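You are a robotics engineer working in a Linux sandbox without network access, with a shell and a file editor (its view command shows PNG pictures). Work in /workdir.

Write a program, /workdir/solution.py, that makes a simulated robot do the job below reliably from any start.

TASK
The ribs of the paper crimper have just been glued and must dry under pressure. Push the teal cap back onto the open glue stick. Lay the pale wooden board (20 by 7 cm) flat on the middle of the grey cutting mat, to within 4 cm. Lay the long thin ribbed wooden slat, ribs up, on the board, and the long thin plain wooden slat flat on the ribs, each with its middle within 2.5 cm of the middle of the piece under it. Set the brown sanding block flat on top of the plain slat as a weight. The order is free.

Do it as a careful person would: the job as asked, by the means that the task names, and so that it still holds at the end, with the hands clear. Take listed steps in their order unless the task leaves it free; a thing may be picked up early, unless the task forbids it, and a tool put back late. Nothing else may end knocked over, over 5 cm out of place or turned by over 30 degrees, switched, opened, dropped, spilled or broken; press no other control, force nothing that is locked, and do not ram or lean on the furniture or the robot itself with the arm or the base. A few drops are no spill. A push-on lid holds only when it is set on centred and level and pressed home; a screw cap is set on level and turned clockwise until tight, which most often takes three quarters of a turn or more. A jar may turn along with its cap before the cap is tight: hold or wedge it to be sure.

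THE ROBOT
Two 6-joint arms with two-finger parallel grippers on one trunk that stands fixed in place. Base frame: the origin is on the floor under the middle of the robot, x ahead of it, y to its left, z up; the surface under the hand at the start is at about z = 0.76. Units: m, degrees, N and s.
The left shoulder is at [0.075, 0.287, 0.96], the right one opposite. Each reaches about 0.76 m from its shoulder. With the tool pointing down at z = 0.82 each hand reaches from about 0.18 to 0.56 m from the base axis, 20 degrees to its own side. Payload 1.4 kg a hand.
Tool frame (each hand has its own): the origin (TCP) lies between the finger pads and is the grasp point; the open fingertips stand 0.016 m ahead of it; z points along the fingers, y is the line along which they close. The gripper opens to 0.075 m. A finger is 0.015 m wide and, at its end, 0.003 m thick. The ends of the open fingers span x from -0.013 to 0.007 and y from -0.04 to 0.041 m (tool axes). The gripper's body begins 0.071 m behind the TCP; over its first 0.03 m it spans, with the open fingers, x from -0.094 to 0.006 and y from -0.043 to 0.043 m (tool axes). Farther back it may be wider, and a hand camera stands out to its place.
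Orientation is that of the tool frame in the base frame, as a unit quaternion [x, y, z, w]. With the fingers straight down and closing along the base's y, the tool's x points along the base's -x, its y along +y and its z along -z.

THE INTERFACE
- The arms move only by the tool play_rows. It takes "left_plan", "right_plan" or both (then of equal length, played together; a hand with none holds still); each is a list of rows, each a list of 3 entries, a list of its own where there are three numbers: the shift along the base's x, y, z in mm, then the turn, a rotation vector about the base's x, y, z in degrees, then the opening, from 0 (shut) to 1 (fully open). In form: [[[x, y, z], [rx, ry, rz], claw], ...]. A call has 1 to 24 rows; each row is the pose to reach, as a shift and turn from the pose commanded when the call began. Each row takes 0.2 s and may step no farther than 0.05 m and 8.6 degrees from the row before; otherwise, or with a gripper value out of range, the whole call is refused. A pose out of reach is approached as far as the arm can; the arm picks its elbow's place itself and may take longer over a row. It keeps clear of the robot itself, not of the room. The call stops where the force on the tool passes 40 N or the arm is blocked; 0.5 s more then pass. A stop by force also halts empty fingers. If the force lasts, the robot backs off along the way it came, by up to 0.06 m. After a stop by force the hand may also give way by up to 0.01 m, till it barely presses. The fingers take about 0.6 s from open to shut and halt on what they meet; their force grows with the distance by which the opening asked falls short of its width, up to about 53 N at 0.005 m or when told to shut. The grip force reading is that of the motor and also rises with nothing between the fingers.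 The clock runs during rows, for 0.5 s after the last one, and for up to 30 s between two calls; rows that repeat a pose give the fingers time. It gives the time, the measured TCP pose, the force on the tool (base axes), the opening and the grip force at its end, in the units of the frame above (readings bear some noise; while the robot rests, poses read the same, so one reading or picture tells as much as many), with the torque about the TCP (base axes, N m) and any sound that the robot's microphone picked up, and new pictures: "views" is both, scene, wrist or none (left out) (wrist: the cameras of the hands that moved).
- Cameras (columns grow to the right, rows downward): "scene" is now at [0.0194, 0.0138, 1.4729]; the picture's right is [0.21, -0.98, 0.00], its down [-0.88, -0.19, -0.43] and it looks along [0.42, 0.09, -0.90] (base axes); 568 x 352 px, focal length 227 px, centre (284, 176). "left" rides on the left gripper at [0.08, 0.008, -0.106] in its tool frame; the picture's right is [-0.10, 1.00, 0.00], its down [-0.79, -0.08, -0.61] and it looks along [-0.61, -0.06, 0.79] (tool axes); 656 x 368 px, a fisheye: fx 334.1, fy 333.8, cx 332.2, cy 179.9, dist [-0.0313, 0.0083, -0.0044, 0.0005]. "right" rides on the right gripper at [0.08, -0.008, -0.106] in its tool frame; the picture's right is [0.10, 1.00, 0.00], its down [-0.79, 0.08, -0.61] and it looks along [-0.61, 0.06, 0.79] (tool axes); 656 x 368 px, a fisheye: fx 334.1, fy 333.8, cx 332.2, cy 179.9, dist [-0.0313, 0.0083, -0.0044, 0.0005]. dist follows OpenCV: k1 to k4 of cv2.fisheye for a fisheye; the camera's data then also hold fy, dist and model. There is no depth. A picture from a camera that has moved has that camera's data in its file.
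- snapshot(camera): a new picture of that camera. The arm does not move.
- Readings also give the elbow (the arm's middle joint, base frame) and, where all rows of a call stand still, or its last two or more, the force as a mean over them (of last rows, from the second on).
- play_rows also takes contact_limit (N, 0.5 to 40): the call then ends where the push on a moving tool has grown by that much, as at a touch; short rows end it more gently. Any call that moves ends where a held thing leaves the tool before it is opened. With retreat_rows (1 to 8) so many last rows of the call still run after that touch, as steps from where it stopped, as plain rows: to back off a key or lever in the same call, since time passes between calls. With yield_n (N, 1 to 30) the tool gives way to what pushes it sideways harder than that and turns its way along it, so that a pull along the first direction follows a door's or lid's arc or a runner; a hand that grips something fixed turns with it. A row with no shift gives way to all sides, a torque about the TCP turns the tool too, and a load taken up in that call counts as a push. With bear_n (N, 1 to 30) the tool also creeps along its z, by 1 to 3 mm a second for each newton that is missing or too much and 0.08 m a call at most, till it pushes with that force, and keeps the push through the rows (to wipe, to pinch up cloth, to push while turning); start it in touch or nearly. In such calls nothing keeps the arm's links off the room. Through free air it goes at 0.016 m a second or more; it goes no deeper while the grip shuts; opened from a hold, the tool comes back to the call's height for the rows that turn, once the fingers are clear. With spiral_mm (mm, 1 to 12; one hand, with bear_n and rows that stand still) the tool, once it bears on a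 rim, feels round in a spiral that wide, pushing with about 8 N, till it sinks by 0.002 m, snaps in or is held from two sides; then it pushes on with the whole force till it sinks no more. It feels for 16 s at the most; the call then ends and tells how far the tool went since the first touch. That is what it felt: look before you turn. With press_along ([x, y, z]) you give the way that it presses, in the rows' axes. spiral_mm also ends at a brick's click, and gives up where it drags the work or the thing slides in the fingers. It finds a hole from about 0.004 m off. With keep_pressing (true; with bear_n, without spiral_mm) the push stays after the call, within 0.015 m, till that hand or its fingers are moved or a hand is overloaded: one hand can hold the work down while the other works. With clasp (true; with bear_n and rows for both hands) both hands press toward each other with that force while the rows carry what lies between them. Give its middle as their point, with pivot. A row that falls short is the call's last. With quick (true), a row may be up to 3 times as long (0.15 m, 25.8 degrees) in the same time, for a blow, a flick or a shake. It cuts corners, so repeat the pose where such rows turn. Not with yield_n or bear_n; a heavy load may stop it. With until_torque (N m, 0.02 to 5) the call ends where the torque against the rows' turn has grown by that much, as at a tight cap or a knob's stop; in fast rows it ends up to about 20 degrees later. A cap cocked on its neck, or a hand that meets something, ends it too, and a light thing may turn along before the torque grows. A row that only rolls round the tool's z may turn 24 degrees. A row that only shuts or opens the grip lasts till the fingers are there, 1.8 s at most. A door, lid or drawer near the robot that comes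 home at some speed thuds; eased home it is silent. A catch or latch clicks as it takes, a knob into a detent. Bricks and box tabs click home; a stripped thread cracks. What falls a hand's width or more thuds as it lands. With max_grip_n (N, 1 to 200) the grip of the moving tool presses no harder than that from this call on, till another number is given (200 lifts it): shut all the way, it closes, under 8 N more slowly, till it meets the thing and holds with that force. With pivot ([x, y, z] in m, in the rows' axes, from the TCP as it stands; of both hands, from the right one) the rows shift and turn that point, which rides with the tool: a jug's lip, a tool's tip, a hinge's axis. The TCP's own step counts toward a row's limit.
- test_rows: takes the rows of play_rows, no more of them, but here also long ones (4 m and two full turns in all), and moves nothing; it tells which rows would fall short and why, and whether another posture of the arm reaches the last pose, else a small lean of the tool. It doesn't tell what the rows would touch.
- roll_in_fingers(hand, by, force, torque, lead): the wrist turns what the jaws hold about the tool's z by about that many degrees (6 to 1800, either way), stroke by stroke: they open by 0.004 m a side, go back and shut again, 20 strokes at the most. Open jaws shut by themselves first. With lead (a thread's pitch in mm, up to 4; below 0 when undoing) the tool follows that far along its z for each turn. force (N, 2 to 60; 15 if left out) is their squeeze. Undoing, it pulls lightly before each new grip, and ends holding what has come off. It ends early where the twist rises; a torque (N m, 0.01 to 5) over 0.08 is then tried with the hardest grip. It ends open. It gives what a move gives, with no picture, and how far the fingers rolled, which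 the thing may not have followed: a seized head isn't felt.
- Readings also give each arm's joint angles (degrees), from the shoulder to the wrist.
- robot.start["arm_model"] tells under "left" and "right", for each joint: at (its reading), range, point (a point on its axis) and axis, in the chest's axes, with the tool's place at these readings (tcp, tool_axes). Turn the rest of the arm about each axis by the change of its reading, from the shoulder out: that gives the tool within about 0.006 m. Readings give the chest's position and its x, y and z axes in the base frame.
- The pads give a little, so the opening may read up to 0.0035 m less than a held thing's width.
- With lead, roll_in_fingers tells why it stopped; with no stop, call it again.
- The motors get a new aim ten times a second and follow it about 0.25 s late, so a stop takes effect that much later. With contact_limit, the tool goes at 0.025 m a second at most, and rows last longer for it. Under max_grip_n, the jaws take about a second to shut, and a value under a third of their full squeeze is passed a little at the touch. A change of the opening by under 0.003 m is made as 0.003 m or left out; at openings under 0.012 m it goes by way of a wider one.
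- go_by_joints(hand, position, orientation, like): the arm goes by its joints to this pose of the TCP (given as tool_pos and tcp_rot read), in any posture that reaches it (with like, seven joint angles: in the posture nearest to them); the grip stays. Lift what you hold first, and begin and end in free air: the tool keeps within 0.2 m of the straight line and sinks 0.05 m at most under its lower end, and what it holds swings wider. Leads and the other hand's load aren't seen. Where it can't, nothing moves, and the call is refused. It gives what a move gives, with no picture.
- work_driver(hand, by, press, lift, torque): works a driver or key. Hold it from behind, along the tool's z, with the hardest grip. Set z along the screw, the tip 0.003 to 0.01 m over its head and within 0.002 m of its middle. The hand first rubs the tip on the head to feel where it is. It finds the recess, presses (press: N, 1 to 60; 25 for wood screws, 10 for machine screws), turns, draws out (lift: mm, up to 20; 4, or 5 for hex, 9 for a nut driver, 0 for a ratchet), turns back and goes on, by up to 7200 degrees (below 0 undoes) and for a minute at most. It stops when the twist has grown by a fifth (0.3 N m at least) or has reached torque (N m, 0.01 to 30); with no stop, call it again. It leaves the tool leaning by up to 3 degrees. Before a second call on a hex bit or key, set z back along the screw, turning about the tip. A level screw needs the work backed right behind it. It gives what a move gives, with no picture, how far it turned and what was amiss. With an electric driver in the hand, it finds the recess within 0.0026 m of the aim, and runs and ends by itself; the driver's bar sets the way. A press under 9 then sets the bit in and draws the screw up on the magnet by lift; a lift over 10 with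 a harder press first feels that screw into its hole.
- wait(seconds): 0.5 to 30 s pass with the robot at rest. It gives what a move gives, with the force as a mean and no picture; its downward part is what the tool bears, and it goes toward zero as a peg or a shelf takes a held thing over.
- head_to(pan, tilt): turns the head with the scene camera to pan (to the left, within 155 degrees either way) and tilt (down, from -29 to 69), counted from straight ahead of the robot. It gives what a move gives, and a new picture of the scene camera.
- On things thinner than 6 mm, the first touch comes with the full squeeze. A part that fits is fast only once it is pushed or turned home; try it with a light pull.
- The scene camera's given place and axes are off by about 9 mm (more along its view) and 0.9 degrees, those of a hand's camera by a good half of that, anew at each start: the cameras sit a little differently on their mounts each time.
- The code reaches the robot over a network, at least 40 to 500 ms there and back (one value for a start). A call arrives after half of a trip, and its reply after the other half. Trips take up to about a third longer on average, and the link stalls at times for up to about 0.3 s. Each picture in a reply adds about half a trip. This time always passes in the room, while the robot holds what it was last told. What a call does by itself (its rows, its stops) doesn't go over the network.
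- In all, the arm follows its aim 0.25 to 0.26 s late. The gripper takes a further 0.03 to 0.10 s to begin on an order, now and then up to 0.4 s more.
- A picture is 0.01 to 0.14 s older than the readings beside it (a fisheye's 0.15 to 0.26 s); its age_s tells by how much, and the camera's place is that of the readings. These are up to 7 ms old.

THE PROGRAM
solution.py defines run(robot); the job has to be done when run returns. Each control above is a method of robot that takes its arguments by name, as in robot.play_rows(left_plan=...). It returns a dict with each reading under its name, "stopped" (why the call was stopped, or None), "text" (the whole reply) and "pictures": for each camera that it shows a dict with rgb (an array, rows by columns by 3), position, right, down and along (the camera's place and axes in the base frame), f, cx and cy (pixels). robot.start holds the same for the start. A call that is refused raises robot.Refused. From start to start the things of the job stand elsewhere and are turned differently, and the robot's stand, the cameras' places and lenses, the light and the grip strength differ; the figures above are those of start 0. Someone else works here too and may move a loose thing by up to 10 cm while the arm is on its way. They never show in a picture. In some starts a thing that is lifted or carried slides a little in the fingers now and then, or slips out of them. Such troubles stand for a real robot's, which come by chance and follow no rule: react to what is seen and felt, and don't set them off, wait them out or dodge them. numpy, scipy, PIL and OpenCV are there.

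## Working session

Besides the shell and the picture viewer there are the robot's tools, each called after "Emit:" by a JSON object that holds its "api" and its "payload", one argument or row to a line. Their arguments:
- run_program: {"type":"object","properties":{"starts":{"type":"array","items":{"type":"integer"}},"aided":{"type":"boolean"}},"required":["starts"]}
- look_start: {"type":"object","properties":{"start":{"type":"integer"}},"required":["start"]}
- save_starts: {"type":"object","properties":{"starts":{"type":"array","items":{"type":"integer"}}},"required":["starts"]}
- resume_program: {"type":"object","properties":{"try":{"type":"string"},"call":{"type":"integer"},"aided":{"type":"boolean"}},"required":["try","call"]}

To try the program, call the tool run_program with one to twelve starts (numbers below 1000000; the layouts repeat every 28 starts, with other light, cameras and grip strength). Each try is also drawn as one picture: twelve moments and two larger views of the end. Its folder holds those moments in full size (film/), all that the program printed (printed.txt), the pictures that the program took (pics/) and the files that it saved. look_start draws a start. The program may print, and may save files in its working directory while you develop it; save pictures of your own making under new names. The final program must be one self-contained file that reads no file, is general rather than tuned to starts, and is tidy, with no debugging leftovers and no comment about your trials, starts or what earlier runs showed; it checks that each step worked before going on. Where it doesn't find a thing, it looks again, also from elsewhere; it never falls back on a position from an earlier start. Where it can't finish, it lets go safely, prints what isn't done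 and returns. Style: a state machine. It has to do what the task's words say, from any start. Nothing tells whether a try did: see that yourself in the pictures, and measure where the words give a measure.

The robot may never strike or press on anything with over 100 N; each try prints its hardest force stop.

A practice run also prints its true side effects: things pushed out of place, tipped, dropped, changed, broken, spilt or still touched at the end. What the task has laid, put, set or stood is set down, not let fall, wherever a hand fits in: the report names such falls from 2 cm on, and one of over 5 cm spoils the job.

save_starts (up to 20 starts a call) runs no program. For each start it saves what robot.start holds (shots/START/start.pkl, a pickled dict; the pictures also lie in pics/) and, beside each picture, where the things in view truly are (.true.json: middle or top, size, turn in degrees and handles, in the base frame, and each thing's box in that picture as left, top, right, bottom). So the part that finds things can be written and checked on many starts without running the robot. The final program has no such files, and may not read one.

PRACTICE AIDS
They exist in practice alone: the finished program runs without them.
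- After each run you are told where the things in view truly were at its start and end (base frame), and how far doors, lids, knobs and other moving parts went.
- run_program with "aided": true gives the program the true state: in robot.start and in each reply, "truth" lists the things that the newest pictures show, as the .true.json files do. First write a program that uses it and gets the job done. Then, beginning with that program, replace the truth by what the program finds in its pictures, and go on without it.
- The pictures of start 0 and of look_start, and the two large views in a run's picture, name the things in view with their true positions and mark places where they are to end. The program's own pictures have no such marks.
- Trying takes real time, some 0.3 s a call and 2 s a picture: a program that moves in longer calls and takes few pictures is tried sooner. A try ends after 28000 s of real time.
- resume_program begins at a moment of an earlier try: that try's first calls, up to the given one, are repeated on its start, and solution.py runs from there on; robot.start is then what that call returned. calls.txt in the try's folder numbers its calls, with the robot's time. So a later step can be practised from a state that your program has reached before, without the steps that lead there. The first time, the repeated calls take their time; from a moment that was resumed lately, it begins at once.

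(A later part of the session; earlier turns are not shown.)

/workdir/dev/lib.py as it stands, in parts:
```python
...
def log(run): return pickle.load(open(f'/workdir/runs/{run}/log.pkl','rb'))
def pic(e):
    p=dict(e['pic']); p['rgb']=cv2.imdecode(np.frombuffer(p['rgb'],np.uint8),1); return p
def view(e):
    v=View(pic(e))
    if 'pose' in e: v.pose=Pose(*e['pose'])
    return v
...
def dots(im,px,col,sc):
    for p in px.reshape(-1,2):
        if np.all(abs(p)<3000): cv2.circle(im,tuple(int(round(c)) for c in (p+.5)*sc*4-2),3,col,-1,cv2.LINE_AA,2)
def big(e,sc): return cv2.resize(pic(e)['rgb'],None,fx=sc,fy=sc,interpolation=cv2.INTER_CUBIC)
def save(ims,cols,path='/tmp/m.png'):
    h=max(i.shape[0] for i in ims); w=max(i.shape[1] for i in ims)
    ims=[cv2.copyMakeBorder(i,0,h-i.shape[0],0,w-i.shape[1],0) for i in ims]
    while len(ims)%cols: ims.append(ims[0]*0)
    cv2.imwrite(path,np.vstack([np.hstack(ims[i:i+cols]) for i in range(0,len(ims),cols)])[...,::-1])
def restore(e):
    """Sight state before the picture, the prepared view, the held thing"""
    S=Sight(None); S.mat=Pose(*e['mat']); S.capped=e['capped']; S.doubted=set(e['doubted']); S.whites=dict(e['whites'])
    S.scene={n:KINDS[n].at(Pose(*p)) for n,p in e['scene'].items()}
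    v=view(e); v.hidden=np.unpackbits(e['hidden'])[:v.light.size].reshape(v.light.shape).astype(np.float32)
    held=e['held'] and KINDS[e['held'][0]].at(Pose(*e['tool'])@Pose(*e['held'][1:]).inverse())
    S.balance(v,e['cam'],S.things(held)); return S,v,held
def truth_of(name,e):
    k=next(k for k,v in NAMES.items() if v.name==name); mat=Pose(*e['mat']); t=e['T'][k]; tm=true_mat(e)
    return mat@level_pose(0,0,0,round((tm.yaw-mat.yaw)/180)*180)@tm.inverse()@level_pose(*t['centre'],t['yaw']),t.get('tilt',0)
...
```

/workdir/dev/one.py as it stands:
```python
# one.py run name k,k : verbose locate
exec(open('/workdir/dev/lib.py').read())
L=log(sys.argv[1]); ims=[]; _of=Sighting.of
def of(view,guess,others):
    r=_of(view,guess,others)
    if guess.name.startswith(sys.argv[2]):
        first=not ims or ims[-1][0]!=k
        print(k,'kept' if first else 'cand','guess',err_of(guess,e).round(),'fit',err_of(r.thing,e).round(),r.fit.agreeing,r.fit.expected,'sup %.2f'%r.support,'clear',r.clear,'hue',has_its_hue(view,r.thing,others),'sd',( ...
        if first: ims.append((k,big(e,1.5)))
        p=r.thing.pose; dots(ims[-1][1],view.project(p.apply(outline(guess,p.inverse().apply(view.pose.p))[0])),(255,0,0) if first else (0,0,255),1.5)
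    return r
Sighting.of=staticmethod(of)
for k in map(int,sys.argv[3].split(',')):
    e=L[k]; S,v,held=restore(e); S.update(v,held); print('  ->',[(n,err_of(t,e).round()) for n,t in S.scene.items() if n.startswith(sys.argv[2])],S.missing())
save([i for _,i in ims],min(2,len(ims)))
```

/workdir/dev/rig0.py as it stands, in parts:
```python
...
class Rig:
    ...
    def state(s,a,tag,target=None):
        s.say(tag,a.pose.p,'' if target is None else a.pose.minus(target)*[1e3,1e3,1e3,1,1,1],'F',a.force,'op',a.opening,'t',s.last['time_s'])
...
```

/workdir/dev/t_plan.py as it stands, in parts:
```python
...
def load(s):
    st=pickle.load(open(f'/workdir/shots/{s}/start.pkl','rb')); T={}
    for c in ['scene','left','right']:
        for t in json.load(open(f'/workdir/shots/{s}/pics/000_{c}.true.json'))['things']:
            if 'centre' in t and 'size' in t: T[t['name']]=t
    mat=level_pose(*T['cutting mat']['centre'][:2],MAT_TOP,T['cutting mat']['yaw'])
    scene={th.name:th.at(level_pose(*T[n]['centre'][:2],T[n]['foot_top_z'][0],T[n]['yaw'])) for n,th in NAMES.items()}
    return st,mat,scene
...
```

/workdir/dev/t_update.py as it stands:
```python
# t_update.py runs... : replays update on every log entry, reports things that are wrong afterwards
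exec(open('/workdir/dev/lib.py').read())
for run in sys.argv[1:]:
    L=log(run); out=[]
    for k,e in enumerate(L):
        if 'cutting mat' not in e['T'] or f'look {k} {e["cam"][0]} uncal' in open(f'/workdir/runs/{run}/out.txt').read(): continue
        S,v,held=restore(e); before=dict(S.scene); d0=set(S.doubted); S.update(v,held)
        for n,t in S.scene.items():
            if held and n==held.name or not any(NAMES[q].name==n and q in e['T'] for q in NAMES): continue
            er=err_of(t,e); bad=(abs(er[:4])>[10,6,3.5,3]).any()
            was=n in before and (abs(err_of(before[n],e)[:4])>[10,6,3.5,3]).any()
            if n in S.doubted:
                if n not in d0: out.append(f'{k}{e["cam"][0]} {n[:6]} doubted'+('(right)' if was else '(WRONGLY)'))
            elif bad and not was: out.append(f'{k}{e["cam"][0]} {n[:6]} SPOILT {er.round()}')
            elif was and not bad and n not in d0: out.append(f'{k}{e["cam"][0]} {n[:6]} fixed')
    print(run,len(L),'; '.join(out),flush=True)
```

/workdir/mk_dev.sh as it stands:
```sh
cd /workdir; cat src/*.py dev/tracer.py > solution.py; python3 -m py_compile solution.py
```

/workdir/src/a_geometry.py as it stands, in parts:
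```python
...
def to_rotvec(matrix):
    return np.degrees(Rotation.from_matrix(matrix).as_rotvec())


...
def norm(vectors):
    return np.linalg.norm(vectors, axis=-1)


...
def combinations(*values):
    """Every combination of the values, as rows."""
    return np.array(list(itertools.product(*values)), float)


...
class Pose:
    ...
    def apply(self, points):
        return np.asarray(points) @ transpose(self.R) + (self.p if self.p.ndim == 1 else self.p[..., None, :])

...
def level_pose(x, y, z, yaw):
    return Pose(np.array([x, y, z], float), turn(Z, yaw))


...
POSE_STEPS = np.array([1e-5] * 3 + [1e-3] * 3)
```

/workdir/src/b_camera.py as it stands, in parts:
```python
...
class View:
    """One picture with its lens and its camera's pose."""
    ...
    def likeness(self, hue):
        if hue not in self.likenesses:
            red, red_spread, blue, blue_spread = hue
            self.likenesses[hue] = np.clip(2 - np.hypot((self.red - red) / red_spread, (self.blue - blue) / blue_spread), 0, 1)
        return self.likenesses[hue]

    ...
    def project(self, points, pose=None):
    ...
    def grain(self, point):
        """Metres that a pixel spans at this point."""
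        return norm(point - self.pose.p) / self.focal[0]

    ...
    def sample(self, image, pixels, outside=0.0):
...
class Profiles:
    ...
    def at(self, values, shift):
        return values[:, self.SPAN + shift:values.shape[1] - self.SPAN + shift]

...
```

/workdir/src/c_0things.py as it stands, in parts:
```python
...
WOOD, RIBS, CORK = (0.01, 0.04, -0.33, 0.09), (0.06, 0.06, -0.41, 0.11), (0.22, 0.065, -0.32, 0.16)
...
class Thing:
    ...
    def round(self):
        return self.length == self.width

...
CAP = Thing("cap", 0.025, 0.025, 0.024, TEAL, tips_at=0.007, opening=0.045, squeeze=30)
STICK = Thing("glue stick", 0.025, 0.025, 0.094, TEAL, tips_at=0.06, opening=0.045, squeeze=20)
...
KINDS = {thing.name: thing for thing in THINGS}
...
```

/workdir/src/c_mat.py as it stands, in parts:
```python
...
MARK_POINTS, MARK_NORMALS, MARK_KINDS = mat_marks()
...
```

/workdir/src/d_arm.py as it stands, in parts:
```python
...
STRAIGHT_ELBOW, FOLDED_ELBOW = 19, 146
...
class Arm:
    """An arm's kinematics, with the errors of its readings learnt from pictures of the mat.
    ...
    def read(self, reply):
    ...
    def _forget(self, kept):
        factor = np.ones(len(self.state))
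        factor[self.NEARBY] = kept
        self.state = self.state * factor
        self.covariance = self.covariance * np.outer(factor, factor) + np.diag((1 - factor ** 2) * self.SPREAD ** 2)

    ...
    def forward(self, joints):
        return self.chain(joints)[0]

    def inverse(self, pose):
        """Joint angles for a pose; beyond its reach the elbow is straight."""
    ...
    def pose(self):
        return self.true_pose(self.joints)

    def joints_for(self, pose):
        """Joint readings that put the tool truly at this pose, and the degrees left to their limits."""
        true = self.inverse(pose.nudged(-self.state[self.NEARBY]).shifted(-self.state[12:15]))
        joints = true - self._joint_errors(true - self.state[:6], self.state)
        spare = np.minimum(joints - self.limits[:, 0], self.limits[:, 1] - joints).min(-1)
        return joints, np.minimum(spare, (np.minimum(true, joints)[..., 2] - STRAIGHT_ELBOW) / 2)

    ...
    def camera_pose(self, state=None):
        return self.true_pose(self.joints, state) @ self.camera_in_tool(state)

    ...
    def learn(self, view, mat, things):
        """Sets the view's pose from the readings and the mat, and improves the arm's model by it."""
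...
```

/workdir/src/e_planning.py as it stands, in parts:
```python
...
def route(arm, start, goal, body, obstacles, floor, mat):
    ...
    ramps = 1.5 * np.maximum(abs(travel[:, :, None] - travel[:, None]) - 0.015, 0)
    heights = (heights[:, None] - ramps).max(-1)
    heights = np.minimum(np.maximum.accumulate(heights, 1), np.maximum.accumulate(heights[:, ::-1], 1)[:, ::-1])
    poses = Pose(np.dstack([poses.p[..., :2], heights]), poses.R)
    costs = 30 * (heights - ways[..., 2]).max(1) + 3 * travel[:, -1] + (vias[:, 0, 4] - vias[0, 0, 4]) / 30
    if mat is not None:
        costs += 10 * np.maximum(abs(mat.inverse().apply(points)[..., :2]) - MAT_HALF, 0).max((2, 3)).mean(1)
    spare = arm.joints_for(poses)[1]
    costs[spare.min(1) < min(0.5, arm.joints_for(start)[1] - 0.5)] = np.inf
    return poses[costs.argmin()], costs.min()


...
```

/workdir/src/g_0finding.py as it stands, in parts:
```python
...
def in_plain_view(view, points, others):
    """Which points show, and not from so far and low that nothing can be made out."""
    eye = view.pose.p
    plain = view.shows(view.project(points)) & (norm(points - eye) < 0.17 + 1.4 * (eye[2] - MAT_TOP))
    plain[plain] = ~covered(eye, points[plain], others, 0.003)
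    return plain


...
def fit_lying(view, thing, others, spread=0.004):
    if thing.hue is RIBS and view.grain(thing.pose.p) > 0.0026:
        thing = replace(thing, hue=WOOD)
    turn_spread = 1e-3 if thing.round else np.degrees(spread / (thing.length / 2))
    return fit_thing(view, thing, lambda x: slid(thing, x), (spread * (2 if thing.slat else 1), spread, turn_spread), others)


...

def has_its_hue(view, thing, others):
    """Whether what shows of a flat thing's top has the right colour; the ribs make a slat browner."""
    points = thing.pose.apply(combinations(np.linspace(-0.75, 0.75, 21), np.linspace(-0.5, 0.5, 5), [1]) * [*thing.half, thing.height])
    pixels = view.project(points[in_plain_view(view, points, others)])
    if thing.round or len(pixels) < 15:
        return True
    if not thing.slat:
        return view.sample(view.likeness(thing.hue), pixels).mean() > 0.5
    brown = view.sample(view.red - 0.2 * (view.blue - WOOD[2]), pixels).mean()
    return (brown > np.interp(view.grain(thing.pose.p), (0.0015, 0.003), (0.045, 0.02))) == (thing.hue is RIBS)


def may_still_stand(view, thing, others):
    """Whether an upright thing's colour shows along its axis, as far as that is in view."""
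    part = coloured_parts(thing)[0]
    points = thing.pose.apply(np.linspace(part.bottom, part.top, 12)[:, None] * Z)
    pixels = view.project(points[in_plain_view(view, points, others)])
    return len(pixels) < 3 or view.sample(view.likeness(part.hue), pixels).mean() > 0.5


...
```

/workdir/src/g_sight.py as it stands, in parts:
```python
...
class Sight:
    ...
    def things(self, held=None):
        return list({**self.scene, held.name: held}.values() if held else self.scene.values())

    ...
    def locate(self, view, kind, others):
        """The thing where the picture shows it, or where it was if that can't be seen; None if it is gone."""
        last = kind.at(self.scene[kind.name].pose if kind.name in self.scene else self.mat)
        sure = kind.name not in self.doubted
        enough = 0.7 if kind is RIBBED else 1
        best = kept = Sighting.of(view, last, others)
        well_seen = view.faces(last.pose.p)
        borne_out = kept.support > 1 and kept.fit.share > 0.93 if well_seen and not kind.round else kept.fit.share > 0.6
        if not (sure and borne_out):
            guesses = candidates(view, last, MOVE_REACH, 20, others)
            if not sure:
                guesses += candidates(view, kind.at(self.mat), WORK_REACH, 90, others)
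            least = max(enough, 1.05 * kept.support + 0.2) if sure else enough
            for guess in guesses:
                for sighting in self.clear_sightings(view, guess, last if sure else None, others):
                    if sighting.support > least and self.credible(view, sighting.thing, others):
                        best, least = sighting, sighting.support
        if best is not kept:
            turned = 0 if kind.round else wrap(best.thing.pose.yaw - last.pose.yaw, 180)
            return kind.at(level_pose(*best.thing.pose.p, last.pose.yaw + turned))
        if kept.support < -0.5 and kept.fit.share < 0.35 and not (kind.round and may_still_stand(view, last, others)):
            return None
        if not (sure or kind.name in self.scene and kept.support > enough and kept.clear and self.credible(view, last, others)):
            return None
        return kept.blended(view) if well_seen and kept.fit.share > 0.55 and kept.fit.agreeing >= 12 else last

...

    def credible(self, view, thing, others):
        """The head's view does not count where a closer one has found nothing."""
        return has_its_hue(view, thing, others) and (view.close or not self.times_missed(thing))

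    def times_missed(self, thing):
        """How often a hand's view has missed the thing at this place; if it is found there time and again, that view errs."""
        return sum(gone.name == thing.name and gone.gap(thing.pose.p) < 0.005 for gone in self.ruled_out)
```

```bash
cd /workdir && cp -r src old/src_ctx7 && cat > dev/t_filter.py <<'EOF'
# t_filter.py variant runs... : replays the arm filter; error of the view's pose at the current thing
exec(open('/workdir/dev/lib.py').read())
import re
variant=sys.argv[1]; _fe=fit_edges; _reg=register
NOISE=[1.5]
def fit_edges(view,marks_at,cov,steps,start=None,noise=None):
    return _fe(view,marks_at,cov,steps,start,noise or (NOISE[0] if steps is POSE_STEPS else 1.5))
exec(open('/workdir/dev/variants.py').read())
allj=[];alle=[]
for run in sys.argv[2:]:
    L=log(run); st=pickle.load(open(f'/workdir/shots/{int(run.split("start")[1])%28}/start.pkl','rb'))
    arms={n:Arm(n,st) for n in('left','right')}; js=[];es=[];big_=[]
    cur={int(m[1]):m[2] for m in re.finditer(r'look (\d+) [lr] .*?\*(\w+)',open(f'/workdir/runs/{run}/out.txt').read())}
    for k,e in enumerate(L):
        if e['cam']=='scene': continue
        a=arms[e['cam']]; a._forget(np.exp(-np.linalg.norm(e['joints']-a.joints)/25)); a.joints=e['joints']
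        if a.finger_fits<4 and not e['held']:
            a.opening=e['opening']; a.mount=Pose(*e['mount']); a.finger_fits+=1
        S,v,held=restore(e); was=a.calibrated; p0=a.pose; a.learn(v,S.mat,S.things(held)); j=norm(a.pose.p-p0.p)*1e3
        if was and k>4: js.append(j)
        if k in cur and not held and e['tag']!='set_down':
            name=next(n for n in KINDS if n.startswith(cur[k]))
            if name==CAP.name and e['capped'] or name==STICK.name: continue
            p,_=truth_of(name,e); th=KINDS[name].at(level_pose(*p.p[:2],p.p[2]-KINDS[name].height/2,p.yaw))
            f=fit_lying(v,th,[t for t in S.things() if t.name!=name])
            if f.share>.7 and f.agreeing>15:
                d=f.x[:2]*1e3*[np.linalg.inv(f.information+np.eye(3))[0,0]<.002**2,1]; es.append(norm(d))
                if norm(d)>3 or j>5: big_.append(f'{k}:j{j:.0f}e{norm(d):.0f}')
    allj+=js; alle+=es
    print(run[-11:],'j',np.percentile(js,[50,90,100]).round(1),'e',np.percentile(es,[50,90,100]).round(1),*big_,flush=True)
print(variant,'ALL j',np.mean(allj).round(2),np.percentile(allj,[50,90,99]).round(1),'e',np.mean(alle).round(2),np.percentile(alle,[50,90,99]).round(1))
EOF
cat > dev/variants.py <<'EOF'
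if variant.startswith('n'): NOISE[0]=float(variant[1:])
EOF
R="022_start63 023_start63 026_start63 026_start83 026_start76 026_start89 026_start77 023_start82"
export OMP_NUM_THREADS=1 OPENBLAS_NUM_THREADS=1
(python3 dev/t_filter.py n1.5 $R > /tmp/v1 2>&1 &  python3 dev/t_filter.py n3 $R > /tmp/v2 2>&1; wait); cat /tmp/v1 /tmp/v2
```

```text
022_start63 j [1.  2.3 4.4] e [0.7 1.5 1.7] 3:j6e1
023_start63 j [1.3 3.3 8.5] e [0.6 2.5 2.6] 3:j5e1 21:j7e0 24:j8e3 33:j5e1
026_start63 j [1.3 4.8 9.3] e [0.8 2.1 4.1] 3:j6e1 21:j8e0 24:j9e4 27:j7e1
026_start83 j [1.4 2.5 5.9] e [0.9 1.2 5.6] 30:j6e6
026_start76 j [1.2 3.  3.7] e [0.8 1.5 2.1]
026_start89 j [1.2 2.3 7.9] e [0.8 1.6 2.2] 3:j8e1 12:j8e0
026_start77 j [1.  2.2 3. ] e [0.8 2.2 3.7] 14:j3e4
023_start82 j [1.1 2.5 4.2] e [0.6 1.7 2.7]
n1.5 ALL j 1.55 [1.2 2.9 8. ] e 0.95 [0.8 2.  3.8]
022_start63 j [1.1 2.2 6.4] e [0.8 1.2 1.3] 3:j6e1
023_start63 j [1.3 3.7 8.5] e [0.6 1.9 2.9] 3:j5e1 21:j6e0 24:j8e2 25:j5e1
026_start63 j [ 1.4  3.6 10. ] e [0.9 2.  3.7] 3:j6e1 21:j8e0 24:j10e4 27:j8e1
026_start83 j [1.3 2.4 4.8] e [1.  1.4 1.8]
026_start76 j [1.1 2.8 3.8] e [0.8 2.1 2.7]
026_start89 j [1.2 2.9 7.8] e [0.7 2.  2.1] 3:j7e1 12:j8e0
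026_start77 j [1.  2.5 3.7] e [0.8 2.5 3.6] 14:j3e4 39:j2e4
023_start82 j [1.1 3.  5.1] e [0.7 2.1 2.4]
n3 ALL j 1.5 [1.1 2.8 7.9] e 0.95 [0.8 2.1 3.6]
```

```bash
cd /workdir && cat > dev/variants.py <<'EOF'
if variant.startswith('n'): NOISE[0]=float(variant[1:])
if variant=='show':
    _l=Arm.learn; IMS=[]
    def learn(self,view,mat,things):
        ex=self.camera_pose(); f=_l(self,view,mat,things)
        if k in (21,22):
            im=big(e,4); dots(im,view.project(mat.apply(MARK_POINTS),ex),(255,0,0),4); dots(im,view.project(mat.apply(MARK_POINTS)),(0,0,255),4)
            IMS.append(im[100:1000,1600:]); save(IMS,2)
            print(k,(f.x*[1e3,1e3,1e3,1,1,1]).round(1),(self.state[:12]).round(1),(self.state[12:15]*1e3).round(1),self.state[15:18].round(2),(self.state[18:21]*1e3).round(1))
        elif self.name=='right' and k<37: print(k,self.joints.round(),(f.x*[1e3,1e3,1e3,1,1,1]).round(1),(self.state[:12]).round(1),(self.state[12:15]*1e3).round(1))
        return f
    Arm.learn=learn
EOF
python3 dev/t_filter.py show 026_start63
```

```text
1 [20. 56. 35. 72. 90. -1.] [-34.8  15.5   0.2   4.5  -4.1  -4.6] [ 0.1 -1.9 -0.8 -2.5 -1.4  5.2  0.   1.2  1.4  3.   5.   0. ] [-35.8   0.7 -11. ]
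3 [37. 37. 74. 73. 92. 17.] [ 4.5  4.4  2.1  0.1  0.1 -0.1] [-0.4 -1.  -3.8 -0.5 -1.5  4.8  0.   1.6  1.5  3.5  5.   0. ] [-37.6   5.3 -14.8]
4 [36. 46. 77. 62. 92. 16.] [-3.7 -0.3  0.4 -0.   0.   0. ] [-0.4  0.3 -2.8 -2.6 -1.4  4.9  0.   1.3  1.3  3.9  5.   0. ] [-41.4   3.6  -1.1]
5 [35. 49. 78. 58. 91. 15.] [ 0.7 -0.5  0.4  0.   0.1 -0. ] [-0.5  0.  -2.6 -2.6 -1.5  4.8  0.   1.5  1.4  3.9  5.   0. ] [-40.8   4.3  -1.7]
6 [35. 50. 61. 74. 92. -2.] [ 1.4 -0.1  0.2 -0.1 -0.  -0.2] [-0.7 -0.3 -2.  -2.7 -1.4  4.6  0.   1.5  1.4  4.4  4.9  0. ] [-40.    6.7  -2. ]
7 [43. 32. 79. 72. 91. -8.] [ 0.8  0.3 -0.3 -0.1  0.  -0.1] [-0.7 -0.3 -1.9 -2.8 -1.3  4.6  0.   1.2  1.4  4.5  4.9 -0. ] [-39.5   7.6  -2.1]
8 [ 42.  18. 104.  48.  90.  -8.] [-0.7 -0.5 -0.1 -0.  -0.2  0. ] [-0.7 -0.6 -1.6 -3.  -1.3  4.6  0.   1.5  1.4  4.7  4.9 -0. ] [-39.6   7.9  -2.1]
9 [ 42.  19. 105.  46.  91.  -8.] [-0.3 -0.1 -0.1  0.1 -0.   0. ] [-0.7 -0.7 -1.5 -3.  -1.3  4.6  0.   1.6  1.5  4.6  4.9 -0. ] [-39.6   7.8  -2.2]
10 [43. 33. 83. 70. 91. -8.] [ 0.5  0.3  0.1 -0.1 -0.2 -0.1] [-0.6 -0.6 -1.7 -3.  -1.3  4.7  0.   1.6  1.7  5.1  4.9 -0. ] [-39.4   7.   -2.4]
11 [42. 27. 82. 76. 91. -8.] [ 0.3  0.3 -0.1 -0.  -0.  -0.1] [-0.6 -0.6 -1.6 -3.1 -1.2  4.7  0.   1.5  1.7  5.2  4.8 -0. ] [-39.4   7.1  -1.9]
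20 [ -6.  56.  40.  70.  82. -32.] [-2.1  1.9 -0.6 -0.1 -0.5  0.1] [-0.9 -1.3 -1.1 -2.8 -1.5  4.4  0.   1.6  1.   4.5  4.7 -0. ] [-38.5   9.9  -5.3]
21 [-7.7  2.5 -0.3 -0.2 -0.3  0.3] [-1.  -1.3 -0.9 -2.6 -1.6  3.9  0.   1.4  0.9  4.4  4.6 -0. ] [-45.2  13.2  -6. ] [ 0.29 -0.25  0.05] [-0.6  0.4 -0. ]
22 [-8.6  0.6  0.6  0.   0.2  0.3] [-1.  -1.3 -0.9 -2.2 -1.7  3.6  0.   1.3  0.9  4.4  4.6 -0. ] [-52.3  13.9  -5.2] [ 0.35 -0.28  0.04] [-0.7  0.3 -0. ]
24 [ -6.  58.  33.  72.  81. -31.] [ 5.8 -1.5  2.1 -0.3 -1.  -1.1] [-0.8  0.3 -1.9 -3.9 -1.2  4.6  0.   0.8  1.7  4.8  4.1  0. ] [-54.5  10.9   4.2]
25 [ -8.  80.  17.  65.  63. -51.] [ 0.6  1.4 -3.1  0.2  0.1  0.1] [-0.7  0.6 -2.  -4.1 -1.3  4.8  0.   0.7  1.8  4.8  3.9  0. ] [-54.4  10.4   4.3]
27 [-15.  58.  42.  71.  66. -60.] [ 6.8  1.5 -1.   0.2 -0.1 -0.2] [-0.1  1.9 -3.8 -3.5 -1.5  5.2  0.   0.3  2.1  7.   3.8 -0. ] [-53.2   6.2   4.6]
28 [ -8.  68.  42.  49.  61. -50.] [ 4.4  0.1  0.4  0.  -0.1 -0.1] [-0.1  2.  -4.8 -2.3 -1.4  5.1  0.   0.1  1.1  6.5  4.  -0. ] [-51.3   6.2  -0.3]
29 [ -8.  68.  48.  42.  61. -50.] [ 1.2 -0.1  0.6  0.   0.  -0.1] [-0.1  2.  -5.1 -1.9 -1.4  5.1  0.   0.1  0.9  6.4  4.  -0. ] [-50.9   5.8  -1.8]
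30 [ -0.  59.  68.  31.  64. -41.] [ 1.7 -3.5  0.3  0.   0.1 -0.1] [-0.2  2.  -5.5 -1.3 -1.4  5.   0.   0.   0.6  6.4  4.4 -0. ] [-50.2   5.3  -3.4]
31 [ 14.  52.  79.  21.  72. -27.] [ 1.2 -5.4  0.6 -0.2 -0.  -0.1] [-0.6  1.4 -4.8 -1.1 -1.4  4.5  0.   0.2  0.6  6.4  4.5 -0. ] [-48.1   6.6  -3.3]
32 [28. 50. 83. 14. 88. -5.] [ 1.4 -4.8 -0.2  0.1  0.2 -0. ] [-0.9  0.6 -4.  -1.3 -1.6  4.3  0.   0.6  0.7  6.5  4.   0. ] [-46.6   7.7  -4.6]
33 [ 42.  49.  82.  26. 119.  42.] [ 2.1 -3.7 -1.3  0.5  0.1 -0.1] [-1.1 -0.4 -3.2 -1.5 -1.7  4.3  0.   0.9  0.6  6.1  2.3  0. ] [-45.9   8.4  -8.4]
34 [ 41.  51.  80.  27. 119.  41.] [-0.9  1.  -0.2  0.2 -0.   0.2] [-1.  -0.3 -3.3 -1.5 -1.7  4.4  0.   0.9  0.6  6.1  3.2  0. ] [-46.2   7.9  -8.3]
35 [ 41.  48.  80.  28. 117.  41.] [ 0.7 -0.6 -0.2 -0.   0.1  0.1] [-1.  -0.3 -3.3 -1.6 -1.7  4.3  0.   0.9  0.8  6.1  3.2  0. ] [-45.9   8.1  -8.2]
36 [ 39.  53.  47.  70. 104.  44.] [ 4.7  0.9 -1.9  0.   0.  -0.1] [-1.3 -0.1 -2.5 -2.4 -1.7  4.2  0.   0.6  0.9  6.2  2.6  0. ] [-45.5  11.5  -4.5]
026_start63 j [1.3 4.8 9.3] e [0.8 2.1 4.1] 3:j6e1 21:j8e0 24:j9e4 27:j7e1
show ALL j 2.19 [1.3 4.8 9.2] e 1.0 [0.8 2.1 3.7]
```

View /tmp/m.png

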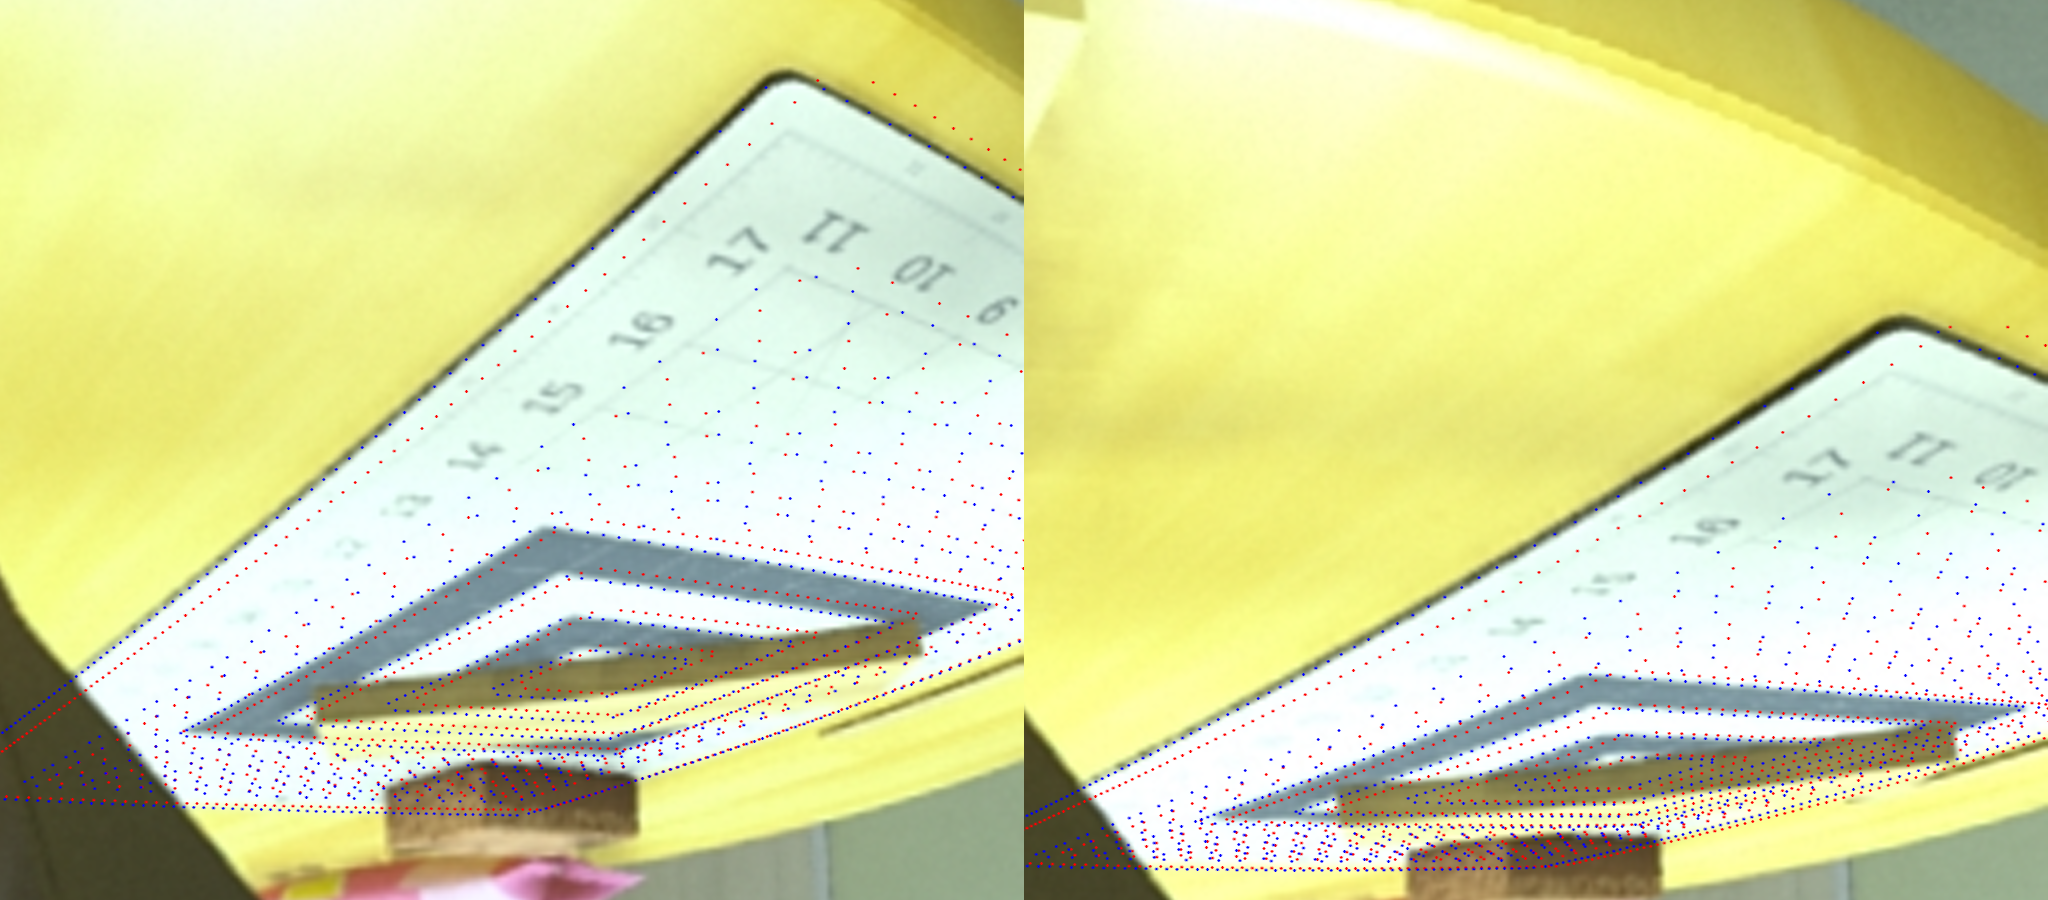

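```bash
cd /workdir && cat > /tmp/t.py <<'EOF'
exec(open('/workdir/dev/lib.py').read())
L=log('026_start63'); st=pickle.load(open('/workdir/shots/7/start.pkl','rb')); a=Arm('right',st); m0=None
for k,e in enumerate(L[:37]):
    if e['cam']!='right': continue
    raw=View(pic(e)).pose; m=a.forward(e['joints']).inverse()@raw; m0=m0 or m
    print(k,e['joints'].round(1),((raw.p-(a.forward(e['joints'])@m0).p)*1e3).round(1),e['pic'].get('age_s'),'view-raw',((Pose(*e['pose']).p-raw.p)*1e3).round(1),to_rotvec(Pose(*e['pose']).R@raw.R.T).round(1))
EOF
python3 /tmp/t.py; sed -n '108,124p' runs/026_start63/calls.txt | cut -c1-200
```

```text
1 [20.2 56.  35.3 72.1 89.8 -0.8] [0. 0. 0.] 0.198 view-raw [-38.1  13.1  -1.4] [ 3.9 -3.2 -4.5]
3 [36.9 37.4 73.8 73.1 91.5 16.9] [-0.1 -0.4 -0. ] 0.19 view-raw [-33.9  19.4  -0.9] [ 3.7 -3.  -5.3]
4 [35.8 45.6 77.1 61.7 91.7 15.6] [-0.1 -0.3  0.2] 0.2 view-raw [-34.6  19.9  -1.6] [ 3.7 -3.2 -5. ]
5 [35.5 48.8 77.6 58.5 91.4 15.5] [-0.2 -0.2  0.1] 0.203 view-raw [-33.6  19.1  -1.4] [ 3.7 -3.1 -5.1]
6 [35.4 50.2 60.7 73.6 91.8 -1.8] [-0.2 -0.6 -0.1] 0.192 view-raw [-36.   16.   -2.2] [ 3.7 -3.  -5.2]
7 [42.6 32.3 79.5 72.3 91.2 -7.8] [ 0.2 -0.6  0.1] 0.203 view-raw [-37.9  16.6  -2. ] [ 4.  -2.6 -5.3]
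8 [ 42.3  17.5 103.7  48.2  90.4  -8.1] [ 0.1 -0.3 -0.1] 0.203 view-raw [-38.   17.2   0.3] [ 4.7 -1.7 -4.6]
9 [ 42.4  18.6 105.4  45.5  90.6  -7.6] [ 0.1 -0.2 -0.1] 0.2 view-raw [-38.   17.3   0.1] [ 4.8 -1.8 -4.6]
10 [42.7 32.9 82.6 69.7 91.2 -7.6] [ 0.  -0.7  0. ] 0.209 view-raw [-37.8  16.8  -2.1] [ 4.1 -2.7 -5.1]
11 [42.4 27.1 81.7 75.8 91.2 -8. ] [-0.  -0.4  0.2] 0.203 view-raw [-38.2  16.4  -2.2] [ 4.1 -2.6 -5.2]
20 [ -5.7  55.8  40.   70.4  81.8 -31.8] [ 0.4  0.  -0. ] 0.203 view-raw [-38.6  10.2  -0.7] [ 2.3 -4.1 -4.4]
21 [ -7.6  74.3  26.5  61.   63.8 -52.1] [ 0.3  0.2 -0.5] 0.202 view-raw [-45.8   7.1   1.6] [ 2.4 -2.8 -3.5]
22 [ -7.6  82.1  18.9  60.5  63.1 -51.9] [ 0.5 -0.1  0.1] 0.207 view-raw [-53.8   7.3   1.8] [ 2.4 -2.5 -3.3]
24 [ -6.   58.4  32.8  71.7  81.5 -30.9] [ 0.2  0.1 -0.1] 0.204 view-raw [-48.   10.3   2.7] [ 1.9 -4.5 -4.6]
25 [ -7.8  79.5  16.9  65.   62.8 -50.9] [ 0.7 -0.2 -0.4] 0.205 view-raw [-50.9   6.8   1.6] [ 2.4 -3.  -3.9]
27 [-14.8  58.4  41.6  70.6  66.  -59.9] [0.2 0.3 0.1] 0.201 view-raw [-43.1   6.6   1.1] [ 1.6 -3.7 -4.5]
28 [ -8.3  68.4  42.2  48.8  60.9 -49.9] [ 0.3  0.1 -0.3] 0.196 view-raw [-40.8   8.2   1.7] [ 2.6 -2.9 -3.8]
29 [ -8.2  68.5  48.5  41.6  60.5 -49.5] [ 0.8  0.1 -0.2] 0.217 view-raw [-40.    7.7   2.2] [ 2.6 -2.8 -3.8]
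30 [ -0.4  58.6  67.7  30.8  64.1 -40.6] [ 0.3  0.2 -0. ] 0.218 view-raw [-35.8   6.8   2. ] [ 3.1 -2.7 -3.8]
31 [ 13.5  51.7  79.1  21.1  71.9 -26.9] [ 0.4  0.4 -0.2] 0.215 view-raw [-34.6   8.3   2.9] [ 3.8 -2.4 -3.6]
32 [28.4 50.2 82.7 13.8 87.6 -5.3] [0.4 0.2 0. ] 0.214 view-raw [-34.7  13.5   2.9] [ 4.9 -2.  -3.5]
33 [ 41.6  49.2  81.8  26.5 118.6  41.7] [ 0.7  0.3 -0.2] 0.21 view-raw [-30.6  23.4   4. ] [ 6.2 -2.7 -3.7]
34 [ 41.3  50.6  79.9  27.  118.6  40.9] [ 0.6  0.1 -0.1] 0.205 view-raw [-31.7  24.7   3.8] [ 6.2 -2.8 -3.5]
35 [ 41.2  47.8  80.3  28.  117.1  40.9] [ 0.8 -0.2  0.3] 0.185 view-raw [-31.6  23.7   4.3] [ 6.  -2.6 -3.5]
36 [ 39.   53.4  47.1  70.4 104.1  43.8] [ 0.2  0.1 -0.2] 0.195 view-raw [-31.   20.9   3.4] [ 4.9 -2.7 -4.6]
108 231.3 s wait
109 231.3 s snapshot
110 233.5 s play_rows
111 234.7 s play_rows
112 235.9 s play_rows
113 237.0 s play_rows
114 240.0 s play_rows
115 241.2 s play_rows
116 242.4 s play_rows
117 243.5 s play_rows
118 244.9 s play_rows
119 246.3 s play_rows
120 247.3 s wait
121 248.4 s wait
122 248.5 s snapshot
123 251.9 s play_rows
124 253.7 s play_rows
```

```bash
cd /workdir && cat dev/plan_all.sh && grep -n "STRAIGHT_ELBOW" src/*.py && sh dev/plan_all.sh > /tmp/plan_old.txt 2>&1; wc /tmp/plan_old.txt
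```

```text
cd /workdir; (OMP_NUM_THREADS=1 python3 dev/t_plan.py $(seq 0 2 27) > /tmp/p0.txt & OMP_NUM_THREADS=1 python3 dev/t_plan.py $(seq 1 2 27) > /tmp/p1.txt; wait); sort -n /tmp/p0.txt /tmp/p1.txt | sed 's/ l-\?0 / /g; s/cap:[^|]*| //; s/ribbed :/R:/g; s/plain s:/P:/g; s/sanding:/S:/g; s/board:/B:/g; s/ c[0-9.]*//g'
src/d_arm.py:7:STRAIGHT_ELBOW, FOLDED_ELBOW = 19, 146
src/d_arm.py:118:        return joints, np.minimum(spare, (np.minimum(true, joints)[..., 2] - STRAIGHT_ELBOW) / 2)
  28  854 3223 /tmp/plan_old.txt
```

```bash
cd /workdir && python3 - <<'EOF'
import re
def sub(f,a,b):
    s=open(f).read(); assert s.count(a)==1,(f,a,s.count(a)); open(f,'w').write(s.replace(a,b))
sub('src/d_arm.py','STRAIGHT_ELBOW, FOLDED_ELBOW = 19, 146','STRAIGHT_ELBOW, FOLDED_ELBOW = 14, 146')
sub('src/d_arm.py','''        """Joint readings that put the tool truly at this pose, and the degrees left to their limits."""''',
'''        """Joint readings that put the tool truly at this pose, and the degrees left to their limits.

        An elbow that is nearly straight has little reach left to give, so its last degrees count less.
        """''')
sub('src/d_arm.py','''        return joints, np.minimum(spare, (np.minimum(true, joints)[..., 2] - STRAIGHT_ELBOW) / 2)''',
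'''        bend = np.minimum(true, joints)[..., 2] - STRAIGHT_ELBOW
        return joints, np.minimum(spare, bend * abs(bend) / 100)''')
sub('src/e_planning.py','''    costs[spare.min(1) < min(0.5, arm.joints_for(start)[1] - 0.5)] = np.inf''',
'''    at_start = arm.joints_for(start)[1]
    costs[spare.min(1) < min(0.5, at_start - 0.8 * abs(at_start))] = np.inf''')
sub('src/g_0finding.py','''def has_its_hue(view, thing, others):
    """Whether what shows of a flat thing's top has the right colour; the ribs make a slat browner."""
    points = thing.pose.apply(combinations(np.linspace(-0.75, 0.75, 21), np.linspace(-0.5, 0.5, 5), [1]) * [*thing.half, thing.height])
    pixels = view.project(points[in_plain_view(view, points, others)])
    if thing.round or len(pixels) < 15:
        return True
''','''def has_its_hue(view, thing, others):
    """Whether what shows of a thing has the right colour; the ribs make a slat browner."""
    if thing.round:
        return axis_has_hue(view, thing, others, unseen=False)
    points = thing.pose.apply(combinations(np.linspace(-0.75, 0.75, 21), np.linspace(-0.5, 0.5, 5), [1]) * [*thing.half, thing.height])
    pixels = view.project(points[in_plain_view(view, points, others)])
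    if len(pixels) < 15:
        return True
''')
sub('src/g_0finding.py','''def may_still_stand(view, thing, others):
    """Whether an upright thing's colour shows along its axis, as far as that is in view."""
''','''def axis_has_hue(view, thing, others, unseen):
    """Whether an upright thing's colour shows along its axis; `unseen` where that is out of view."""
''')
sub('src/g_0finding.py','''    return len(pixels) < 3 or view.sample(view.likeness(part.hue), pixels).mean() > 0.5''',
'''    return unseen if len(pixels) < 3 else view.sample(view.likeness(part.hue), pixels).mean() > 0.5''')
sub('src/g_sight.py','may_still_stand(view, last, others)','axis_has_hue(view, last, others, unseen=True)')
sub('src/g_sight.py','self.credible(view, sighting.thing, others)','self.credible(view, sighting, others)')
sub('src/g_sight.py','self.credible(view, last, others)','self.credible(view, kept, others)')
sub('src/g_sight.py','''    def credible(self, view, thing, others):
        """The head's view does not count where a closer one has found nothing."""
        return has_its_hue(view, thing, others) and (view.close or not self.times_missed(thing))''',
'''    def credible(self, view, sighting, others):
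        """The head's view does not count where a closer one has found nothing."""
        thing = sighting.thing
        shows_ribs = thing.hue is RIBS and view.grain(thing.pose.p) < 0.0015 and sighting.fit.share > 0.85
        return (shows_ribs or has_its_hue(view, thing, others)) and (view.close or not self.times_missed(thing))''')
EOF
sh dev/plan_all.sh > /tmp/plan_new.txt 2>&1; paste -d'\n' /tmp/plan_old.txt /tmp/plan_new.txt | sed 's/ [0-9]*s\]/]/; s/ [0-9]*s$//; s/ h22//g'
```

```text
0 [yaw -40 off 0] | *park S:l t14 o-3 | B:r t8 o-2 h25 | R:r t25 o-35 h42 | P:l t14 o-3 h52 | S:l t14 o-3 h42
0 [yaw -40 off 0] | *park S:l t14 o-3 | B:r t8 o-2 h25 | R:r t25 o-35 h42 | P:l t14 o-3 h52 | S:l t14 o-3 h42
1 [yaw -80 off 14] | B:r t20 o-37 | R:r t40 o-81 h52 | P:l t30 o53 h52 | S:l t30 o-6 h42
1 [yaw -80 off 14] | B:r t25 o-38 | R:r t40 o-96 h52 | P:l t30 o53 h52 | S:l t30 o-6 h42
2 [yaw 0 off 0] | B:r t20 o-4 | R:r t20 o-4 h34 | P:r t14 o-3 h52 | S:l t20 o-4 h42
2 [yaw 0 off 0] | B:r t20 o-4 | R:r t20 o-19 h34 | P:r t14 o-18 h52 | S:l t20 o-4 h42
3 [yaw 0 off 14] | B:r t20 o-4 | R:r t20 o-34 h34 | P:l t20 o-19 h39 | *stage S:l t14 l6 o-3 | S:l t30 o-6 h79
3 [yaw 0 off 14] | B:r t20 o-21 | R:r t20 o-34 h34 | P:l t20 o-19 h39 | *stage S:l t14 l6 o-3 | S:l t30 o-6 h79
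4 [yaw 20 off 14] | B:r t25 o-21 | R:r t20 o-19 h34 | P:l t20 o-19 h52 | S:l t25 o-25 h42
4 [yaw 20 off 14] | B:r t25 o-21 | R:r t20 o-19 h34 | P:l t20 o-19 h52 | S:l t25 o-25 h42
5 [yaw -30 off 0] | B:r t14 o-3 | R:r t25 o-35 h42 | P:l t14 o-18 d[28. 11.] h39 | S:l t25 o-5 h42
5 [yaw -30 off 0] | B:r t14 o-3 | R:r t25 o-49 h42 | P:l t14 o-18 d[28. 11.] h39 | S:l t25 o-5 h42
6 [yaw -50 off 14] | B:r t8 o46 | R:r t14 o-18 h34 | P:r t14 o-3 h39 | S:r t25 o-5 h42
6 [yaw -50 off 14] | B:r t8 o46 | R:r t14 o-18 h34 | P:r t14 o-3 h39 | S:r t25 o-5 h42
7 [yaw 0 off 0] | B:r t25 o-5 | R:r t30 o-65 h34 | P:r t20 o-19 h39 | S:l t30 o-6 h42
7 [yaw -10 off 14] | B:r t25 o-5 | R:r t35 o-51 h34 | P:r t25 o-20 h42 | S:l t30 o-6 h42
8 [yaw 30 off 26] | *glue st:r t35 o-2 | *park S:l t25 o-5 | B:r t20 o-4 | R:r t35 o-36 h34 | P:l t14 o-18 h39 | S:l t20 o-4 h42 | *home glue st:r t35 o-2 | r30 gap12
8 [yaw 30 off 26] | *glue st:r t35 o-2 | *park S:l t25 o-5 | B:r t20 o-4 | R:r t35 o-51 h34 | P:r t20 o-19 h39 | S:l t20 o-4 h42 | *home glue st:r t35 o-2 | r30 gap12
9 [yaw -10 off 0] | B:r t25 o-5 | R:r t45 o-126 h34 | P:l t20 o10 d[14. 14.] h52 | S:l t25 o-5 h42
9 [yaw -10 off 0] | B:r t25 o-21 | R:r t45 o-126 h34 | P:l t20 o10 d[14. 14.] h52 | S:l t30 o-6 h42
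10 [yaw -70 off 14] | B:r t30 o-6 | R:r t35 o-80 h52 | P:l t14 o11 h52 | S:l t20 o-4 h42
10 [yaw -20 off 0] | B:r t35 o10 h89 | R:r t25 o-138 h52 | P:l t14 o11 h52 | S:l t20 o-4 h42
11 [yaw -10 off 26] | B:r t8 o-2 h25 | R:r t35 o-80 h34 | P:l t14 o-18 h52 | S:l t20 o-4 h42
11 [yaw -10 off 26] | B:r t8 o-2 h25 | R:r t30 o-124 h54 | P:l t14 o-18 h52 | S:l t20 o-4 h42
12 [yaw -30 off 0] | *park S:l t-0 l6 o-21 | B:r t14 o-3 | R:r t30 o-65 h34 | P:l t14 o-18 h39 | S:l t20 o-4 h42
12 [yaw -30 off 0] | *park S:r t35 o-27 | B:r t14 o-3 | R:r t35 o-51 h34 | P:l t14 o-18 h52 | S:l t25 o-5 h42
13 [yaw 30 off 0] | *park S:l t14 o-3 | B:r t14 o-3 | R:r t35 o-80 h34 | P:l t20 o-19 d[55. 23.] h58 | S:l t14 o-3 h42
13 [yaw 30 off 0] | *park S:l t14 o-3 | B:r t14 o-3 | R:r t35 o-80 h34 | P:l t20 o-19 d[55. 23.] h58 | S:l t14 o-3 h42
14 [yaw 20 off 26] | B:r t20 o-4 | R:r t45 o-126 h34 | P:l t25 o-5 h52 | *stage S:l t14 l13 o-3 | S:l t25 o-5 h42
14 [yaw 20 off 26] | B:r t20 o-4 | R:r t45 o-126 h34 | P:l t30 o-6 h54 | *stage S:l t14 l13 o-3 | S:l t30 o-6 h49
15 [yaw 0 off 0] | B:r t20 o-21 | R:r t40 o-111 h34 | P:l t25 o-49 h143 | S:l t20 o-4 h42
15 [yaw 0 off 0] | B:r t25 o-5 | R:r t45 o-96 h34 | P:l t25 o-49 h143 | S:l t25 o-5 h42
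16 [yaw 10 off 26] | *glue st:r t20 o-4 | B:r t20 o-4 | R:r t35 o-80 h34 | P:r t20 o-4 h136 | S:l t40 o-27 h64
16 [yaw 10 off 26] | *glue st:r t20 o-4 | B:r t20 o-4 | R:r t35 o-80 h34 | P:r t20 o-4 h136 | S:l t40 o-27 h64
17 [yaw -10 off 26] | B:r t14 o-3 | R:r t35 o-51 h34 | P:r t14 o-3 d[7. 7.] h39 | S:l t35 o-7 h61
17 [yaw -10 off 26] | B:r t14 o-3 | R:r t35 o-66 h34 | P:r t14 o-3 d[7. 7.] h39 | S:l t35 o-7 h61
18 [yaw 0 off 0] | *park S:l t14 o-3 | B:r t14 o-3 | R:r t20 o-19 h34 | P:r t14 o-18 h52 | S:l t20 o-4 h42
18 [yaw 0 off 0] | *park S:l t20 o-4 | B:r t14 o-3 | R:r t20 o-19 h34 | P:r t14 o-18 h52 | S:l t20 o-4 h42
19 [yaw 0 off 14] | B:r t14 o-3 | R:r t30 o-124 h34 | P:l t25 o24 h136 | S:l t25 o15 h61
19 [yaw -10 off 26] | B:r t14 o-3 | R:r t25 o-123 h34 | P:l t25 o10 h130 | S:l t25 o15 h61
20 [yaw -50 off 0] | B:l t20 o-4 h29 | R:r t14 o-3 h34 | P:l t14 o-18 h52 | S:l t25 o-5 h42
20 [yaw -50 off 14] | B:r t14 o-3 | R:r t14 o-3 h34 | P:l t14 o-3 h52 | S:l t25 o-5 h42
21 [yaw 60 off 26] | *park S:l t14 l-13 o-3 h71 | B:r t25 o-21 | R:r t40 o-96 h34 | P:r t30 o-50 h143 | S:r t30 o-6 h42
21 [yaw 60 off 26] | *park S:l t20 l-13 o-4 h72 | B:r t25 o-21 | R:r t40 o-111 h34 | P:r t35 o-51 h143 | S:r t30 o-6 h42
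22 [yaw 20 off 0] | B:r t14 o-3 | R:r t40 o-81 h34 | P:l t20 o-4 h52 | S:l t20 o-4 h42
22 [yaw 20 off 0] | B:r t14 o-3 | R:r t40 o-96 h34 | P:l t20 o-19 h52 | S:l t20 o-4 h42
23 [yaw 0 off 0] | B:r t20 o-4 | R:r t30 o-50 h34 | P:r t20 o40 d[30.  0.] h52 | S:l t20 o-4 h42
23 [yaw -10 off 0] | B:r t20 o-4 | R:r t30 o-50 h34 | P:l t20 o-19 d[30.  0.] h39 | S:l t20 o-4 h42
24 [yaw 20 off 14] | B:r t14 o29 | R:r t14 o-18 h34 | P:l t14 o-3 h52 | S:l t8 o-2 h42
24 [yaw 20 off 14] | B:r t14 o29 | R:r t20 o-19 h34 | P:l t14 o-3 h52 | S:l t8 o-2 h42
25 [yaw -20 off 26] | *glue st:r t14 o-0 | B:r t30 o-38 h23 | R:r t25 o-64 h42 | P:r t20 o-49 h52 | S:l t35 o-27 h42
25 [yaw -20 off 26] | *glue st:r t14 o-0 | B:r t30 o-38 h23 | R:r t25 o-64 h42 | P:r t20 o-49 h52 | S:l t35 o-27 h42
26 [yaw 0 off 26] | B:r t14 o13 | R:r t35 o-51 h34 | P:l t14 o-18 h52 | S:l t45 o-28 h86
26 [yaw 0 off 26] | B:r t14 o13 | R:r t30 o-80 h34 | P:l t14 o-18 h52 | S:l t45 o-28 h86
27 [yaw -40 off 14] | *park S:l t14 o-3 | B:r t14 o-3 | R:r t35 o-125 h34 | P:l t14 o-3 d[18.  8.] h39 | S:l t14 o-3 h42
27 [yaw -40 off 14] | *park S:l t14 o-3 | B:r t20 o-4 | R:r t40 o-111 h34 | P:l t14 o-3 d[18.  8.] h39 | S:l t20 o-4 h42
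```

```bash
cd /workdir && sh mk_dev.sh && python3 dev/one.py 026_start63 glue 48 | tail -1; python3 dev/one.py 026_start63 ribbed 43 | tail -1; (OMP_NUM_THREADS=1 python3 dev/t_update.py 026_start63 026_start76 026_start77 026_start81 026_start83 > /tmp/u1 & OMP_NUM_THREADS=1 python3 dev/t_update.py 026_start84 026_start85 026_start86 026_start87 026_start88 026_start89 >/tmp/u2; wait); cat /tmp/u1 /tmp/u2
```

```text
  -> [('glue stick', array([ 42., -46.,   0.,   0.,   0.]))] []
  -> [('ribbed slat', array([-1.,  0.,  0., -0.,  0.]))] []
026_start63 64 10r plain  SPOILT [-13.  -0.  -1.   0.   0.]; 11r plain  fixed; 37l ribbed doubted(WRONGLY); 48l glue s SPOILT [ 42. -46.   0.   0.   0.]; 54r glue s fixed
026_start76 52 
026_start77 58 
026_start81 57 11r ribbed SPOILT [22. -2.  0. -1.  0.]; 28r ribbed fixed
026_start83 58 
026_start84 59 
026_start85 49 
026_start86 54 2s ribbed SPOILT [41.  2.  0. -0.  0.]; 3r ribbed fixed; 4l plain  SPOILT [  0. -19.  -1.  -0.   0.]; 19s plain  fixed
026_start87 59 
026_start88 55 
026_start89 49 
```

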